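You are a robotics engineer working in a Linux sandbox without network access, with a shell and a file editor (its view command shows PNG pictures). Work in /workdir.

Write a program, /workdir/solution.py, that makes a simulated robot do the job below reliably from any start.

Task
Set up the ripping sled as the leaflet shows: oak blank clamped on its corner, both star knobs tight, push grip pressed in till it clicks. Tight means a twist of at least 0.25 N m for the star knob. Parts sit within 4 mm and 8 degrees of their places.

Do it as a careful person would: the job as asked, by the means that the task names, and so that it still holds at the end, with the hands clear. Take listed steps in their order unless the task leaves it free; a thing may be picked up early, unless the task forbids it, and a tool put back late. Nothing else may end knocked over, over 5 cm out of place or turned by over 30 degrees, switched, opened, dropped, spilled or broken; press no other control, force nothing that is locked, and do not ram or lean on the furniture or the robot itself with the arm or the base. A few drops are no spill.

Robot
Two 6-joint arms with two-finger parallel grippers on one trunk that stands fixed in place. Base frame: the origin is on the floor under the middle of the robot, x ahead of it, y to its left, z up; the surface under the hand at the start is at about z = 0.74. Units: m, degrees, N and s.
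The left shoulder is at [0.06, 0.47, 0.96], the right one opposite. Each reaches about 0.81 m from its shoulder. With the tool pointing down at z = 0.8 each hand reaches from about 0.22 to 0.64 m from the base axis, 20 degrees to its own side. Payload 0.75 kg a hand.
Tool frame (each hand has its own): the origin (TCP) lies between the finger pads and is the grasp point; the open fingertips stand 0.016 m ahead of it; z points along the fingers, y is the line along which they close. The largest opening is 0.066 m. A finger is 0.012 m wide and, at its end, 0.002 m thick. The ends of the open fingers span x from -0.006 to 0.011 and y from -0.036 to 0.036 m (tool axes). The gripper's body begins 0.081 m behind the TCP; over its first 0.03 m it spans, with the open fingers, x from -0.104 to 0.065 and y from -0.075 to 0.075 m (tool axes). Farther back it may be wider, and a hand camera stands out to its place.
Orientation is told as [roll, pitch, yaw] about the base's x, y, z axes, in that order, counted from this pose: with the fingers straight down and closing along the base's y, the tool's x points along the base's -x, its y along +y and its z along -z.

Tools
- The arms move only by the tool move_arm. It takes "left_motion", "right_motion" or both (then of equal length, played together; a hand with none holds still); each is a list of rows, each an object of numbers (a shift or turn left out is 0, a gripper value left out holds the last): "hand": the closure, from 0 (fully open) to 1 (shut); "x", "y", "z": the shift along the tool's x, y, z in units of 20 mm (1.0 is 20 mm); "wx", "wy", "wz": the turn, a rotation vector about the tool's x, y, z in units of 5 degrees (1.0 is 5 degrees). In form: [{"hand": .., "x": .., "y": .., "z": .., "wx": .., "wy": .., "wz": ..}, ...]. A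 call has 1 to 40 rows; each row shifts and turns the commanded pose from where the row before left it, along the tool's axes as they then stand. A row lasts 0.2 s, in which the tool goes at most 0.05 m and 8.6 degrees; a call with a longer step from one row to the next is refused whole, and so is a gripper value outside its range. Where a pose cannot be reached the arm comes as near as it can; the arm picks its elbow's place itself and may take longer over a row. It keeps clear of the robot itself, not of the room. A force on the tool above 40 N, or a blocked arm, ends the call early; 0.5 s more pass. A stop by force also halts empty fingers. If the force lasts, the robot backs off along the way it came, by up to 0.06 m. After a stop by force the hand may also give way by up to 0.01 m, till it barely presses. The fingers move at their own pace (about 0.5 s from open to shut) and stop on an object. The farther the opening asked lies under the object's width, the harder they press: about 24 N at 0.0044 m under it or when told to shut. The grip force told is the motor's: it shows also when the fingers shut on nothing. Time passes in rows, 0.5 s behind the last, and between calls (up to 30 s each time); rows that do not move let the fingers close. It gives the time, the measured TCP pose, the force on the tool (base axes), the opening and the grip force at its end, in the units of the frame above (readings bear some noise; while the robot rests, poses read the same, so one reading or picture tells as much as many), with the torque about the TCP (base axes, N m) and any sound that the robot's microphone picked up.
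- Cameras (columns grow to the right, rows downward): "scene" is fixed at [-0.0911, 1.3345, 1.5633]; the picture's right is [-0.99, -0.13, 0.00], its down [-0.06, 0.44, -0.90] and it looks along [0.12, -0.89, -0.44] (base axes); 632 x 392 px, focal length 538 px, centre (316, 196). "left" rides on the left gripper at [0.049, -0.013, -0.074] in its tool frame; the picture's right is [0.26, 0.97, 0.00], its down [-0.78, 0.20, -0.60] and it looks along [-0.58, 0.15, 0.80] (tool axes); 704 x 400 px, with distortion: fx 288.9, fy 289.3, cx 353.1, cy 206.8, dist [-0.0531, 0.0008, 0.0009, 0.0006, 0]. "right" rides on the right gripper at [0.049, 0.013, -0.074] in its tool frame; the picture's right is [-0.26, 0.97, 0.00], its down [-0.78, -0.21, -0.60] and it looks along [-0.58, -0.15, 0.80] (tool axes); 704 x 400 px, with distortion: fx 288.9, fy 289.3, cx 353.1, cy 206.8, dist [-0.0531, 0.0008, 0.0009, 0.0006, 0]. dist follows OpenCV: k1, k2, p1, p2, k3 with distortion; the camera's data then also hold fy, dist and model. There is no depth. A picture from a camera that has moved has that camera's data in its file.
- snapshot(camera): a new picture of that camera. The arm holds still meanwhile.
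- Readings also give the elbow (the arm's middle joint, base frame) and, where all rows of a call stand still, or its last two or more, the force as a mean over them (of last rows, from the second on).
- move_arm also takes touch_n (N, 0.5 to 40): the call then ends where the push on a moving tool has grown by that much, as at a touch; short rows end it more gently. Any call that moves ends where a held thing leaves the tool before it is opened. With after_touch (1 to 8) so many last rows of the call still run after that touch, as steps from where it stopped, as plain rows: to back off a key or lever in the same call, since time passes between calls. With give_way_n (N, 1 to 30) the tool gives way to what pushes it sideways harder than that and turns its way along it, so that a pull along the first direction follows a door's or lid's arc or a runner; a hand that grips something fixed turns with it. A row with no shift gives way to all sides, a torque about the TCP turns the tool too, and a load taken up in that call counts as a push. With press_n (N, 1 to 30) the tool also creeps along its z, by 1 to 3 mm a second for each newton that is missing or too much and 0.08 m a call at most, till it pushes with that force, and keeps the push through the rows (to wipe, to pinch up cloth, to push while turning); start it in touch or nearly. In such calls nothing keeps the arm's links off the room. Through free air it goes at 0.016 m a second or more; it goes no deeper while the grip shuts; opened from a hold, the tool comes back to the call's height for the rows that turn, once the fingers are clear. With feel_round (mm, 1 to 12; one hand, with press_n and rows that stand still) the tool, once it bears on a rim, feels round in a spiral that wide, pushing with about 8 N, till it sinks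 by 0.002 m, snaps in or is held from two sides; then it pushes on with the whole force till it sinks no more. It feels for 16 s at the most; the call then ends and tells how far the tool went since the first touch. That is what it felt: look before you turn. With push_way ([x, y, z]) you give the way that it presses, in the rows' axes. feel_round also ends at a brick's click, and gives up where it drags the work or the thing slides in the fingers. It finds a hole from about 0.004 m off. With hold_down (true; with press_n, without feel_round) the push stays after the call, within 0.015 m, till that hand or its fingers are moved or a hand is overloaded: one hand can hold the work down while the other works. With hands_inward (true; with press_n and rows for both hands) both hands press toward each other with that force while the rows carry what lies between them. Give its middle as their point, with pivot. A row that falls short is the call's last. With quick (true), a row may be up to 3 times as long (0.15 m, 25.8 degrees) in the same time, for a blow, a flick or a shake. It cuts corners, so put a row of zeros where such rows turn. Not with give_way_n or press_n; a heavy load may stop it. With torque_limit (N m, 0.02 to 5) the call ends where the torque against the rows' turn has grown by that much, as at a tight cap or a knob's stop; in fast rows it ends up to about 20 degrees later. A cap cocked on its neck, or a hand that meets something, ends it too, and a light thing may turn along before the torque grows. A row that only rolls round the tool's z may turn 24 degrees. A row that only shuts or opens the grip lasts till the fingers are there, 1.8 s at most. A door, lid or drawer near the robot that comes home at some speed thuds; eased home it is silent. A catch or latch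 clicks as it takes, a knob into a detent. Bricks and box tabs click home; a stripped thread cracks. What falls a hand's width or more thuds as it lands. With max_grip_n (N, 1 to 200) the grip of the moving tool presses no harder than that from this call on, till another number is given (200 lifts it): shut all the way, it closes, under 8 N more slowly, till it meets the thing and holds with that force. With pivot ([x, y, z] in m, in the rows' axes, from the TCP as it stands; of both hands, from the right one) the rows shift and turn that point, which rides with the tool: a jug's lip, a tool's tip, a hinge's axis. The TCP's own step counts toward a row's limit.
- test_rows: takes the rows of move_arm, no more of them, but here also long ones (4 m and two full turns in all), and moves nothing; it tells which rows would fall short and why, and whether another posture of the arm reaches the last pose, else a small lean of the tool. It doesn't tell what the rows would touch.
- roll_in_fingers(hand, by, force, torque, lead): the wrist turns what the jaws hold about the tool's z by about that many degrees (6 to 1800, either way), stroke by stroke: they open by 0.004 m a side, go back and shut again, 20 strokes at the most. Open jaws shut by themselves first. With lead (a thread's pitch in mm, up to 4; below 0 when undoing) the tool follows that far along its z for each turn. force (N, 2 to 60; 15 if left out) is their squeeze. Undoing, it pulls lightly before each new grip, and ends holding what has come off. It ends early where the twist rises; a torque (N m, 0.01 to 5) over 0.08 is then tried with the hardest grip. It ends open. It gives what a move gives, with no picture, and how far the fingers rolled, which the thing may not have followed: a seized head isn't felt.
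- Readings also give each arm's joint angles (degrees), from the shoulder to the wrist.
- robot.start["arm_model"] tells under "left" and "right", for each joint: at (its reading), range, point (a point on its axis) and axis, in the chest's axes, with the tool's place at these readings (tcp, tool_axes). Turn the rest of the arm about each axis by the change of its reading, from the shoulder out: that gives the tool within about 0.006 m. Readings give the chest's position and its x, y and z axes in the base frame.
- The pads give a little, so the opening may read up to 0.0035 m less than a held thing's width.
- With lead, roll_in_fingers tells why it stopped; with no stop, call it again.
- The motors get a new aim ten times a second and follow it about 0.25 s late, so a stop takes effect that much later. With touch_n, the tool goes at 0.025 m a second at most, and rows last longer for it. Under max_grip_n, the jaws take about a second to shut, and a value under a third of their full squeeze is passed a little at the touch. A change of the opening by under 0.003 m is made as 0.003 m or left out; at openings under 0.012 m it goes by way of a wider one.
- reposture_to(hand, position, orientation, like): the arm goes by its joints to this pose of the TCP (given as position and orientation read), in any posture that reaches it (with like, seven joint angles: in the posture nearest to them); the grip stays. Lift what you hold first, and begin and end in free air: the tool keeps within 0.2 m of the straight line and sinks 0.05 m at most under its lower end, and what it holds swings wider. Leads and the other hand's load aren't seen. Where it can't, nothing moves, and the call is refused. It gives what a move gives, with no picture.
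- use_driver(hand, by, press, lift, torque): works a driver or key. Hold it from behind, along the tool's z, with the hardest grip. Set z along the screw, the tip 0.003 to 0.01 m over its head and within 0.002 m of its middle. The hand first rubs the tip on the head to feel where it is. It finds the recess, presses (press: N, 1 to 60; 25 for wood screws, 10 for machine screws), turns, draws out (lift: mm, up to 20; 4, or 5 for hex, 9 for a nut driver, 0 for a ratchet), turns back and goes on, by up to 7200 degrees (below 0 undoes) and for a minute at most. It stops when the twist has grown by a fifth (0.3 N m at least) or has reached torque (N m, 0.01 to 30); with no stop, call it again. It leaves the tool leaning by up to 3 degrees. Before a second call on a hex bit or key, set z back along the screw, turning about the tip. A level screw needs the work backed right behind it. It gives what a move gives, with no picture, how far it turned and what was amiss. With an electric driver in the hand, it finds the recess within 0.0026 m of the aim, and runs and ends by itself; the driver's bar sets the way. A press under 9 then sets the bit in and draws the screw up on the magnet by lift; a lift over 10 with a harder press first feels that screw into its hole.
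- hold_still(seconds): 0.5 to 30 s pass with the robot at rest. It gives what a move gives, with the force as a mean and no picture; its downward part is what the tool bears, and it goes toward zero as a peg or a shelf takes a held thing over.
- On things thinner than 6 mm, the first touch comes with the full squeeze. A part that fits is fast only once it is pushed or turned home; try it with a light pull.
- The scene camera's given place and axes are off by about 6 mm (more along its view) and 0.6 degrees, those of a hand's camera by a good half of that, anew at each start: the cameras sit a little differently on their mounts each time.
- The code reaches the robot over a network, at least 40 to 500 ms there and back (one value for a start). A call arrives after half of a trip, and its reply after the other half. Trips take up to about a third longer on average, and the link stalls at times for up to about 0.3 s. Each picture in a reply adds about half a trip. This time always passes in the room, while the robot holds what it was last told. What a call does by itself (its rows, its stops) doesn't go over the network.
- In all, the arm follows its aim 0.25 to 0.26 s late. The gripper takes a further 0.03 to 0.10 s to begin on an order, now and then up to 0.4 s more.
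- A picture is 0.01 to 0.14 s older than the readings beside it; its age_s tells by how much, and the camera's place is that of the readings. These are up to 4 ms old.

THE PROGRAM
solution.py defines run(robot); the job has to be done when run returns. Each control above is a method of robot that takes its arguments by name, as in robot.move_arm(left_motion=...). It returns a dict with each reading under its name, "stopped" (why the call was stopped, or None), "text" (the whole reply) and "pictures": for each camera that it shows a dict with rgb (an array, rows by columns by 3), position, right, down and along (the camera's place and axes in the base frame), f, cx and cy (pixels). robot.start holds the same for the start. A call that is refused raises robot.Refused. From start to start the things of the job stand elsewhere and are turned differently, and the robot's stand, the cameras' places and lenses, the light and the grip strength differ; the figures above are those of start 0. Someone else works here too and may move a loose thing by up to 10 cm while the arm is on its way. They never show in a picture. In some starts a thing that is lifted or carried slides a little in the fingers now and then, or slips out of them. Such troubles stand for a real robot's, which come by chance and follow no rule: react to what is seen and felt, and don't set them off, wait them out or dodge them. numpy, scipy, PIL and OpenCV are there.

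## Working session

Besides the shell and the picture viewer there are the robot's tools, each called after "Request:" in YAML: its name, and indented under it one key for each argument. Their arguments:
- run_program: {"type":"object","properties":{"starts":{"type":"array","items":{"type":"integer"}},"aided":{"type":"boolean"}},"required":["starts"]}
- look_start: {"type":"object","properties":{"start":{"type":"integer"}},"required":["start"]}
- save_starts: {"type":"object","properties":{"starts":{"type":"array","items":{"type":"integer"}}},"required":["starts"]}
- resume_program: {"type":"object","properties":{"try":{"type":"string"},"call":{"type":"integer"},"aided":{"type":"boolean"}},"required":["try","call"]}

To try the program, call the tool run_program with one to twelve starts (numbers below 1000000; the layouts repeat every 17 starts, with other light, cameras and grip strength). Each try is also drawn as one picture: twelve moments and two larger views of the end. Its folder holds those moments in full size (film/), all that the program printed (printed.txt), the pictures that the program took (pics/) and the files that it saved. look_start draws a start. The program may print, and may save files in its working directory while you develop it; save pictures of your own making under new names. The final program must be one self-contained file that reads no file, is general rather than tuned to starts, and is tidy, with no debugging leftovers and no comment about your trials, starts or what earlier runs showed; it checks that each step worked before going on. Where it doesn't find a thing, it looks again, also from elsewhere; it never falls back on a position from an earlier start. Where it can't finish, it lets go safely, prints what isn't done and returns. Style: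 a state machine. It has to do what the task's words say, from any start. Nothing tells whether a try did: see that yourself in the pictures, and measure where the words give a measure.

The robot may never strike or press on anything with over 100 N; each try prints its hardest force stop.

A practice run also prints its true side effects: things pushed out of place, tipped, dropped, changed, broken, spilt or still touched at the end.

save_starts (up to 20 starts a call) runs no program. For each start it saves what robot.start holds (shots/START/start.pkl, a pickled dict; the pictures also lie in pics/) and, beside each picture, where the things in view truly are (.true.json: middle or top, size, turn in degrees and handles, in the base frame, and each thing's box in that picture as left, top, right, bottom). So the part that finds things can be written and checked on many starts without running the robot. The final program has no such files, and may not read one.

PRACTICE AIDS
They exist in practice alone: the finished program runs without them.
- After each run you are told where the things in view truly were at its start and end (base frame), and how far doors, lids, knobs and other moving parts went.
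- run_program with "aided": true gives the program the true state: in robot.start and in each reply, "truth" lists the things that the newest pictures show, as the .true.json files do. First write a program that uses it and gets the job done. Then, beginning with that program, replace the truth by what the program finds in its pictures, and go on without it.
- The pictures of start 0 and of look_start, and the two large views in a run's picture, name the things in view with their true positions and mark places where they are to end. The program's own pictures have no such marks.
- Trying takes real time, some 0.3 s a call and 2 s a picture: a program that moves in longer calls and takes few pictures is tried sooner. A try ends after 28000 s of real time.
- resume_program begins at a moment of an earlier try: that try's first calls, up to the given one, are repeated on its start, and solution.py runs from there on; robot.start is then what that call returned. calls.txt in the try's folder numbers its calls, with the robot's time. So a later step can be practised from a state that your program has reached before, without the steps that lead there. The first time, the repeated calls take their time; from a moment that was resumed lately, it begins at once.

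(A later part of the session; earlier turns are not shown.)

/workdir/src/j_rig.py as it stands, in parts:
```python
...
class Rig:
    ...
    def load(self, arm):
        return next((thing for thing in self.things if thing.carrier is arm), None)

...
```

View /workdir/v/a.png

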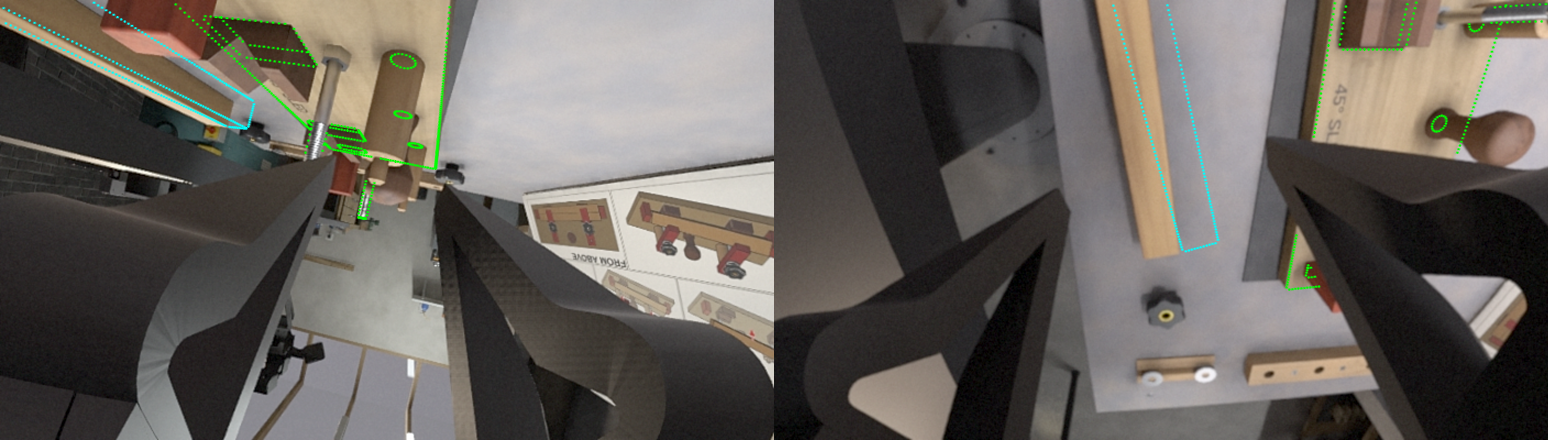

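```bash
cd /workdir && cp -r src old_src4 && ./py - <<'E'
import pickle
l=pickle.load(open('/workdir/runs/014_start16/log.pkl','rb'))
print([(c['n'],c['reply']['heard']) for c in l['calls'] if c['reply'].get('heard')])
print([k for k in l['calls'][0]['reply']])
s=pickle.load(open('/workdir/shots/0/start.pkl','rb')); print(s['arm_model']['left']['range'])
l=pickle.load(open('/workdir/runs/018_start7/log.pkl','rb'))
print([(c['n'],c['reply']['heard']) for c in l['calls'] if c['reply'].get('heard')])
E
grep -h "locate" runs/014_start*/log.txt | awk '{print $3,$4,$5,$6}' | sort | tr '\n' ';'
```

```text
[(238, 'snap')]
['stopped', 'text', 'clock', 'left_position', 'left_orientation', 'left_wrist_force', 'left_ft_torque', 'left_width', 'left_grip_force', 'left_joint angles', 'left_elbow', 'right_position', 'right_orientation', 'right_wrist_force', 'right_ft_torque', 'right_width', 'right_grip_force', 'right_joint angles', 'right_elbow', 'chest position', 'chest axes', 'truth', 'pictures']
[[-175.0, 175.0], [-104.0, 70.0], [0.0, 0.0], [2.0, 178.0], [-175.0, 175.0], [-105.0, 126.0], [-175.0, 175.0]]
[]
blank 0.14 227 [;blank 0.76 381 [;blank 0.81 232 [;clamp bar 0.70 432;clamp bar 0.73 457;clamp bar 0.75 481;clamp bar 0.76 464;clamp bar 0.78 171;clamp bar 0.79 164;clamp bar 0.80 235;clamp bar 0.81 491;clamp bar 0.84 183;clamp bar 0.84 187;clamp bar 0.84 434;clamp bar 0.86 252;end stop 0.66 330;end stop 0.67 366;end stop 0.70 183;end stop 0.71 366;end stop 0.82 183;end stop 0.84 183;end stop 0.84 282;end stop 0.85 141;heel post 0.71 473;heel post 0.72 431;heel post 0.72 472;heel post 0.74 469;heel post 0.76 234;heel post 0.76 235;heel post 0.78 216;heel post 0.81 243;push grip 0.59 247;push grip 0.64 148;push grip 0.65 298;push grip 0.77 167;vee block 0.65 496;vee block 0.72 248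;vee block 0.74 512;vee block 0.79 248;vee block 0.79 496;vee block 0.79 496;vee block 0.80 512;vee block 0.81 256;vee block 0.83 248;vee block 0.87 256;washer 0.68 208 [-0.;washer 0.77 208 [;washer 0.79 104 [-0.3;washer 0.79 104 [-0.5;washer 0.82 208 [-0.5;washer 0.83 104 [-3.9;washer 0.85 104 [;washer 0.93 208 [;washer 0.96 104 [;
```

```bash
cd /workdir && wc -l src/*.py && cat build.py py && cat src/a_geom.py src/b_shape.py
```

```text
  109 src/a_geom.py
  119 src/b_shape.py
  164 src/c_view.py
   54 src/d_hand.py
  175 src/e_parts.py
  304 src/f_arm.py
   97 src/g_space.py
  202 src/h_find.py
  179 src/i_plan.py
  372 src/j_rig.py
  142 src/k_job.py
   36 src/z_dev.py
 1953 total
"""python build.py [final] [lastletter extra.py ...]: lines ending in #dev are dropped from the final build"""
import sys,glob,re
args=sys.argv[1:]; final=bool(args) and args[0]=='final'; args=args[final:]
out=[]
files=sorted(glob.glob('/workdir/src/[a-z]_*.py'))
if args: files=[f for f in files if f.split('/')[-1][0]<=args[0]]+args[1:]
for f in files:
    s=open(f).read(); s=re.sub(r'^from [a-z]_\w+ import \*\n+','',s)
    if final: s='\n'.join(l for l in s.split('\n') if not l.rstrip().endswith('#dev'))
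    out.append(s.strip('\n'))
open('/workdir/solution.py','w').write('\n\n\n'.join(out)+'\n')
#!/bin/bash
PYTHONPATH=/workdir:/workdir/src:$PYTHONPATH exec python "$@"
import functools
import itertools
import math

import cv2
import numpy as np
from scipy.spatial.transform import Rotation

MM = 0.001
DEG = math.pi / 180
UP = np.array([0.0, 0.0, 1.0])


# ---------------------------------------------------------------- rigid motions

def rot(vector):
    return cv2.Rodrigues(np.asarray(vector, float))[0]


def rot_x(a):
    c, s = math.cos(a), math.sin(a)
    return np.array([[1, 0, 0], [0, c, -s], [0, s, c]])


def rot_y(a):
    c, s = math.cos(a), math.sin(a)
    return np.array([[c, 0, s], [0, 1, 0], [-s, 0, c]])


def rot_z(a):
    c, s = math.cos(a), math.sin(a)
    return np.array([[c, -s, 0], [s, c, 0], [0, 0, 1]])


def rotvec(R):
    v = np.array([R[2, 1] - R[1, 2], R[0, 2] - R[2, 0], R[1, 0] - R[0, 1]]) / 2
    s, c = math.sqrt(v @ v), (R[0, 0] + R[1, 1] + R[2, 2] - 1) / 2
    if c < -0.9:
        return Rotation.from_matrix(R).as_rotvec()
    return v if s < 1e-9 else v * math.atan2(s, c) / s


def frame(R=None, p=(0, 0, 0)):
    T = np.eye(4)
    if R is not None:
        T[:3, :3] = R
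    T[:3, 3] = p
    return T


def shift(x=0.0, y=0.0, z=0.0):
    return frame(None, (x, y, z))


def inv(T):
    return frame(T[:3, :3].T, -T[:3, :3].T @ T[:3, 3])


def apply(T, points):
    return np.asarray(points, float) @ T[:3, :3].T + T[:3, 3]


def nudge(step):
    """The small motion given as three shifts and a rotation vector."""
    return frame(rot(step[3:]), step[:3])


def gap(A, B):
    """The small motion, in A's axes, that takes A to B."""
    D = inv(A) @ B
    return np.r_[D[:3, 3], rotvec(D[:3, :3])]


def skew(v):
    return np.array([[0, -v[2], v[1]], [v[2], 0, -v[0]], [-v[1], v[0], 0]])


def adjoint(T):
    """Maps a small motion from T's own axes into those that T is given in."""
    A = np.zeros((6, 6))
    A[:3, :3] = A[3:, 3:] = T[:3, :3]
    A[:3, 3:] = skew(T[:3, 3]) @ T[:3, :3]
    return A


def spread(*sigmas):
    """A covariance from three deviations in millimetres and three in degrees."""
    return np.diag((np.array(sigmas, float) * [MM, MM, MM, DEG, DEG, DEG]) ** 2)


def norm(v):
    return float(np.linalg.norm(v))


def unit(v):
    v = np.asarray(v, float)
    return v / np.maximum(np.linalg.norm(v, axis=-1, keepdims=True), 1e-12)


def wrap(a, period=2 * math.pi):
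    return (a + period / 2) % period - period / 2


def heading(v):
    return math.atan2(v[1], v[0])


def circle(count):
    return np.arange(count) * 2 * math.pi / count
from a_geom import *


# ---------------------------------------------------------------- shapes

def prism_planes(outline, z0, z1):
    """Half-spaces n.p <= d of an upright prism over a convex, anticlockwise outline."""
    a = np.asarray(outline, float)
    along = unit(np.roll(a, -1, 0) - a)
    n = np.c_[along[:, 1], -along[:, 0]]
    sides = np.c_[n, np.zeros(len(a)), (n * a).sum(1)]
    return np.vstack([sides, [0, 0, 1, z1], [0, 0, -1, -z0]])


def rectangle(size_x, size_y, x=0.0, y=0.0):
    return np.array([[-1, -1], [1, -1], [1, 1], [-1, 1]]) * [size_x / 2, size_y / 2] + [x, y]


def polygon(radius, x=0.0, y=0.0, sides=12, turn=0.0):
    a = np.arange(sides) * 2 * math.pi / sides + turn
    return np.c_[x + radius * np.cos(a), y + radius * np.sin(a)]


def entry_exit(planes, starts, end):
    """The span of each segment from starts to end that lies within a convex solid."""
    room = planes[:, 3] - starts @ planes[:, :3].T
    rate = room - (planes[:, 3] - planes[:, :3] @ end)
    rate[np.abs(rate) < 1e-12] = 1e-12
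    t = room / rate
    return (np.maximum(np.where(rate < 0, t, -1).max(1), 0), np.minimum(np.where(rate > 0, t, 2).min(1), 1))


class Shape:
    """A rigid thing as its creases, its turned surfaces and its convex solids with their cavities."""

    def __init__(self, spacing=1.5 * MM):
        self.spacing = spacing
        self.points = np.zeros((0, 3))
        self.tangents = np.zeros((0, 3))
        self.turned = np.zeros((0, 6))
        self.solids = []

    def add(self, points, tangents):
        self.points = np.vstack([self.points, points])
        self.tangents = np.vstack([self.tangents, np.broadcast_to(tangents, points.shape)])

    def line(self, a, b):
        a, b = np.array(a, float), np.array(b, float)
        count = max(1, round(norm(b - a) / self.spacing) - 1)
        self.add(a + np.outer(np.arange(1, count + 1) / (count + 1), b - a), unit(b - a))

    def loop(self, outline, z):
        for a, b in zip(outline, np.roll(outline, -1, 0)):
            self.line([*a, z], [*b, z])

    def circle(self, radius, z, x=0.0, y=0.0):
        count = max(20, round(2 * math.pi * radius / self.spacing))
        ring = polygon(1, sides=count)
        self.add(np.c_[ring * radius + [x, y], np.full(count, z)], np.c_[-ring[:, 1], ring[:, 0], np.zeros(count)])

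    def cage(self, outline, z0, z1):
        self.loop(outline, z0)
        self.loop(outline, z1)
        for corner in outline:
            self.line([*corner, z0], [*corner, z1])

    def solid(self, planes, cavities=()):
        self.solids.append((planes, list(cavities)))

    def lathe(self, profile, x=0.0, y=0.0):
        """A turned surface; the profile lists (radius, height) going upward."""
        profile = np.asarray(profile, float)
        for a, b in zip(profile, profile[1:]):
            count = max(1, round(norm(b - a) / self.spacing))
            at = a + np.outer((np.arange(count) + 0.5) / count, b - a)
            along = unit(b - a)
            self.turned = np.vstack([self.turned, np.c_[at, np.tile([along[1], -along[0], x, y], (count, 1))]])

    def rod(self, radius, z0, z1, x=0.0, y=0.0, cavities=()):
        self.circle(radius, z0, x, y)
        self.circle(radius, z1, x, y)
        self.lathe([(radius, z0), (radius, z1)], x, y)
        self.solid(prism_planes(polygon(radius, x, y), z0, z1), cavities)

    def cloud(self):
        """Points on all creases and turned surfaces."""
        r, z, _, _, x, y = self.turned[::2].T
        return np.vstack([self.points] + [np.c_[x + r * c, y + r * s, z] for c, s in polygon(1, sides=8)])

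    def hides(self, points, eye):
        """Which of the points the shape hides from the eye."""
        hidden = np.zeros(len(points), bool)
        least = 0.7 * MM / np.linalg.norm(points - eye, axis=1)
        for planes, cavities in self.solids:
            t0, t1 = entry_exit(planes, points, eye)
            hit = np.flatnonzero((t1 - t0 > least) & ~hidden)
            for cavity in cavities:
                if len(hit):
                    c0, c1 = entry_exit(cavity, points[hit], eye)
                    open_span = np.maximum(np.minimum(c1, t1[hit]) - np.maximum(c0, t0[hit]), 0)
                    hit = hit[t1[hit] - t0[hit] - open_span > least[hit]]
            hidden[hit] = True
        return hidden

    def outlines(self, eye):
        """The points and tangents of all creases and contours that face the eye."""
        r, z, nr, nz, x, y = self.turned.T
        reach = np.hypot(eye[0] - x, eye[1] - y)
        cosine = (nr * r - nz * (eye[2] - z)) / (nr * reach + 1e-12)
        ok = np.abs(cosine) < 0.98
        r, z, nr, nz, x, y = np.tile(self.turned[ok], (2, 1)).T
        half = np.arccos(cosine[ok])
        angle = np.arctan2(eye[1] - y, eye[0] - x) + np.r_[half, -half]
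        c, s = np.cos(angle), np.sin(angle)
        contour = np.c_[x + r * c, y + r * s, z]
        points = np.vstack([self.points, contour])
        tangents = np.vstack([self.tangents, unit(np.cross(np.c_[nr * c, nr * s, nz], contour - eye))])
        seen = ~self.hides(points, eye)
        return points[seen], tangents[seen]
```

```bash
cd /workdir && cat src/c_view.py src/d_hand.py
```

```text
from b_shape import *


# ---------------------------------------------------------------- pictures

class View:
    """One picture of a hand camera, with its lens and the pixels that the fingers leave free."""

    BINS = 8

    def __init__(self, picture):
        self.focal = np.array([picture["f"], picture.get("fy", picture["f"])], float)
        self.centre = np.array([picture["cx"], picture["cy"]], float)
        self.dist = np.array(picture.get("dist", np.zeros(5)), float)
        self.rgb = np.asarray(picture["rgb"])
        self.image = cv2.GaussianBlur(self.rgb.astype(np.float32), (0, 0), 0.6)
        self.free = np.ones(self.rgb.shape[:2], np.uint8)
        self.fields, self.colours = {}, None

    def pixels(self, points):
        z = np.maximum(points[..., 2], 1e-4)
        x, y = points[..., 0] / z, points[..., 1] / z
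        r2 = np.minimum(x * x + y * y, 4.0)
        k1, k2, p1, p2, k3 = self.dist
        gain = 1 + r2 * (k1 + r2 * (k2 + r2 * k3))
        bent = [x * gain + 2 * p1 * x * y + p2 * (r2 + 2 * x * x), y * gain + p1 * (r2 + 2 * y * y) + 2 * p2 * x * y]
        return np.stack(bent, -1) * self.focal + self.centre

    def rays(self, pixels):
        K = np.array([[self.focal[0], 0, self.centre[0]], [0, self.focal[1], self.centre[1]], [0, 0, 1]])
        flat = cv2.undistortPointsIter(np.asarray(pixels, float).reshape(-1, 1, 2), K, self.dist, None, None,
                                       (3, 30, 1e-9))[:, 0]
        return np.c_[flat, np.ones(len(flat))]

    def cell(self, pixels):
        """Rows and columns of the pixels, and whether they lie in the free part of the picture."""
        height, width = self.free.shape
        col, row = np.rint(np.clip(pixels[..., 0], 0, width - 1)), np.rint(np.clip(pixels[..., 1], 0, height - 1))
        col, row = col.astype(int), row.astype(int)
        return row, col, (col > 1) & (col < width - 2) & (row > 1) & (row < height - 2) & (self.free[row, col] > 0)

    def shows(self, pixels):
        return self.cell(pixels)[2]

    def field(self, blur):
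        """For each direction of the normal, how near each pixel lies to a clear edge."""
        if blur not in self.fields:
            smooth = cv2.GaussianBlur(self.image, (0, 0), 0.8)
            level = 0.03 * smooth.mean(2) + 2
            gx, gy = cv2.Sobel(smooth, -1, 1, 0, scale=1 / 8), cv2.Sobel(smooth, -1, 0, 1, scale=1 / 8)
            xx, xy, yy = (gx * gx).mean(2), (gx * gy).mean(2), (gy * gy).mean(2)
            power = (xx + yy) / level ** 2
            clear = power / (power + 1) * cv2.erode(self.free, np.ones((3, 3), np.uint8))
            angle = 0.5 * np.arctan2(2 * xy, xx - yy)
            disc = cv2.getStructuringElement(cv2.MORPH_ELLIPSE, (2 * (blur // 2) + 1,) * 2)
            layers = [(clear * np.cos(angle - k * math.pi / self.BINS) ** 12).astype(np.float32)
                      for k in range(self.BINS)]
            self.fields[blur] = np.uint8([255 * cv2.GaussianBlur(cv2.dilate(layer, disc), (0, 0), blur / 3)
                                          for layer in layers])
        return self.fields[blur]

    def colour(self):
        """Log red and log blue against green, less the grey table's, and log brightness less that around."""
        if self.colours is None:
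            logs = np.log(cv2.GaussianBlur(self.image, (0, 0), 1.0) + 8)
            tint, level = logs[..., ::2] - logs[..., 1:2], logs.mean(2)
            grey = tint[(self.free > 0) & (level > 4.2) & (np.abs(tint[..., 0]) < 0.16)
                        & (tint[..., 1] - tint[..., 0] > -0.2)]
            white = np.median(grey, axis=0) if len(grey) > 2000 else 0.02
            around = cv2.medianBlur(np.uint8(np.where(self.free > 0, level, 4.8) * 40), 91) / 40
            self.colours = np.dstack([tint - white, level - around]).astype(np.float16)
        return self.colours.astype(np.float32)


def scan(view, shape, pose, motions, blur, most=160):
    """Scores the shape at pose @ motion for many small motions at once."""
    points, tangents = shape.outlines(inv(pose)[:3, 3])
    every = max(1, len(points) // most)
    points, tangents = points[::every], tangents[::every]
    poses = pose @ np.asarray(motions)
    turn = poses[:, :3, :3].transpose(0, 2, 1)
    seen = points @ turn + poses[:, None, :3, 3]
    at = view.pixels(seen)
    along = view.pixels(seen + 1e-4 * tangents @ turn) - at
    bins = np.rint(np.arctan2(along[..., 0], -along[..., 1]) * view.BINS / math.pi).astype(int) % view.BINS
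    row, col, shown = view.cell(at)
    shown &= seen[..., 2] > 0.02
    return (view.field(blur)[bins, row, col] * shown).sum(1) / (255 * (shown.sum(1) + 0.1 * len(points) + 1e-9))


def peaks(scores, motions, count, apart):
    """The best motions that differ from each other by more than so many metres."""
    marks = np.asarray(motions)[:, :3] @ np.array([[0.03, 0, 0, 1], [0, 0.03, 0, 1]]).T
    scores, best = np.array(scores), []
    while len(best) < count and scores.max() > 0:
        k = int(scores.argmax())
        best.append(motions[k])
        scores[np.abs(marks - marks[k]).max((1, 2)) < apart] = 0
    return best


def probe(view, shape, pose, reach, others):
    """Looks across the shape's outlines for edges: their offsets, their clearness, and how a motion shifts them."""
    points, tangents = shape.outlines(inv(pose)[:3, 3])
    seen = apply(pose, points)
    at = view.pixels(seen)
    ok = view.shows(at) & (seen[:, 2] > 0.02)
    for other, other_pose in others:
        back = inv(other_pose)
        ok[ok] = ~other.hides(apply(back, seen[ok]), back[:3, 3])
    if not ok.any():
        return np.zeros((0, 6)), np.zeros((0, 1)), np.zeros((0, 1))
    points, tangents, seen, at = points[ok], tangents[ok], seen[ok], at[ok]
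    along = unit(view.pixels(seen + 1e-4 * tangents @ pose[:3, :3].T) - at)
    across = np.c_[along[:, 1], -along[:, 0]]
    rate = np.stack([((view.pixels(seen + 1e-5 * pose[:3, k]) - at) * across).sum(1) / 1e-5 for k in range(3)], 1)
    step = 0.5 if reach < 5 else 1.0
    offsets = np.arange(-reach - 1.0, reach + 1.01, step)
    line = at[:, None] + offsets[None, :, None] * across[:, None]
    profile = sum(cv2.remap(view.image, (line + side * along[:, None]).astype(np.float32), None, cv2.INTER_CUBIC,
                            borderMode=cv2.BORDER_REPLICATE) for side in (-1, 0, 1)) / 3
    slope = np.linalg.norm(profile[:, 2:] - profile[:, :-2], axis=2) / (2 * step * math.sqrt(3))
    slope *= view.shows(line[:, 1:-1])
    before, here, after = slope[:, :-2], slope[:, 1:-1], slope[:, 2:]
    peak = (here > before) & (here >= after) & (before > 0) & (after > 0)
    found = offsets[2:-2] + peak * step * 0.5 * (before - after) / np.minimum(before - 2 * here + after, -1e-6)
    power = (peak * here / (0.03 * profile[:, 2:-2].mean(2) + 2)) ** 2
    return np.c_[rate, np.cross(points, rate)], found, power / (1 + power)


class Match:
    """A shape laid over the edges of one picture or more: its pose, what they tell of it, and how well it fits."""

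    def __init__(self, pose, info, score, count):
        self.pose, self.info, self.score, self.count = pose, info, score, count

    @property
    def merit(self):
        return self.score * self.count / (self.count + 15)


def fit(sights, shape, prior, cov, widths=(4, 2, 1.2, 0.8), start=None):
    """Fits the shape's pose to sights, each a view, its camera's pose and the (shape, pose) pairs in the way."""
    pose = prior if start is None else start
    stiffness = np.linalg.inv(cov)
    for width in widths:
        probes = []
        for view, camera, others in sights:
            back = inv(camera)
            probes.append(probe(view, shape, back @ pose, max(3, round(2.5 * width)),
                                [(other, back @ where) for other, where in others]))
        probes = [p for p in probes if len(p[0])]
        if not probes:
            return Match(prior, np.zeros((6, 6)), 0.0, 0)
        rate, found, clear = (np.vstack(part) for part in zip(*probes))
        step, pull = np.zeros(6), stiffness @ gap(pose, prior)
        for _ in range(5):
            weights = clear * np.exp(-0.5 * ((found - (rate @ step)[:, None]) / width) ** 2)
            total = weights.sum(1)
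            trust = total / (total + 0.3) / (3 * width ** 2)
            info = rate.T @ (rate * trust[:, None])
            step = np.linalg.solve(info + stiffness, rate.T @ (trust * (weights * found).sum(1) / (total + 1e-9)) + pull)
        pose = pose @ nudge(step)
    return Match(pose, info, float(weights.max(1).mean()), len(rate))
from c_view import *


# ---------------------------------------------------------------- the gripper

OPEN = 0.0661
TIP = 0.016
TIP_X = 0.0036
# A finger's corners in millimetres: x, distance out from its pad, z.
FINGER_EDGES = [((-1.3, -0.3, 16.0), (8.4, -0.3, 16.0)), ((-1.3, -0.3, 16.0), (-22.9, 6.0, -43.3)),
                ((8.4, 2.3, 16.0), (17.3, 21.4, -28.3)), ((2.4, 1.8, -1.7), (-12.8, 6.0, -43.3)),
                ((2.4, 1.8, -1.7), (9.5, 5.5, -38.3))]
FINGER_BLADE = [(-1.3, -0.3, 16), (8.4, -0.3, 16), (8.4, 2.3, 16), (-1.3, 2.3, 16), (19, 5, -34), (18.5, 24, -34),
                (-30, 8, -62), (-20, 30, -62), (16, 8, -62), (16, 34, -62)]
FINGER_ROOT = [(x, y, z) for y in (6, 28) for x, z in ((19, -34), (27, -42), (28, -51), (22, -58), (14, -70), (-10, -70))]


def on_fingers(corners, width):
    """The corners on both fingers at this opening, in the tool's frame."""
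    points = np.array(corners, float) * MM + [0, width / 2, 0]
    return points, points * [1, -1, 1]


def finger_shape(width):
    shape = Shape(1.5 * MM)
    for edge in FINGER_EDGES:
        for a, b in on_fingers(edge, width):
            shape.line(a, b)
    return shape


def free_pixels(view, mount, width):
    """Marks the pixels that the fingers don't cover."""
    free = np.ones(view.free.shape, np.uint8)
    share = np.linspace(0, 1, 9)[:, None, None, None]
    for corners in (FINGER_BLADE, FINGER_ROOT):
        for points in on_fingers(corners, width):
            seen = apply(inv(mount), (points[:, None] * share + points[None] * (1 - share)).reshape(-1, 3))
            seen = seen[np.hypot(seen[:, 0], seen[:, 1]) < 2 * seen[:, 2]]
            if len(seen):
                cv2.fillConvexPoly(free, cv2.convexHull(np.rint(view.pixels(seen)).astype(np.int32)), 0)
    return cv2.erode(free, np.ones((5, 5), np.uint8))


def find_mount(views, width, told):
    """Where the camera truly sits in the tool's frame, from the fingers' edges in its pictures."""
    shape = finger_shape(width)
    across, along = np.arange(-10, 10.1, 2) * MM, np.arange(-24, 24.1, 3) * MM
    motions = np.array([shift(*told[:3, :3] @ (x, y, z)) for x in across for y in across for z in along])
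    scores = sum(scan(view, shape, inv(told), motions, 9, 100) for view in views)
    sights = [(view, told, []) for view in views]
    best = max((fit(sights, shape, np.eye(4), spread(8, 8, 8, 0.5, 0.5, 0.5), (5, 3, 2, 1.2, 0.8, 0.8), motion)
                for motion in peaks(scores, motions, 5, 3 * MM)), key=lambda match: match.score)
    return inv(best.pose) @ told, best.score
```

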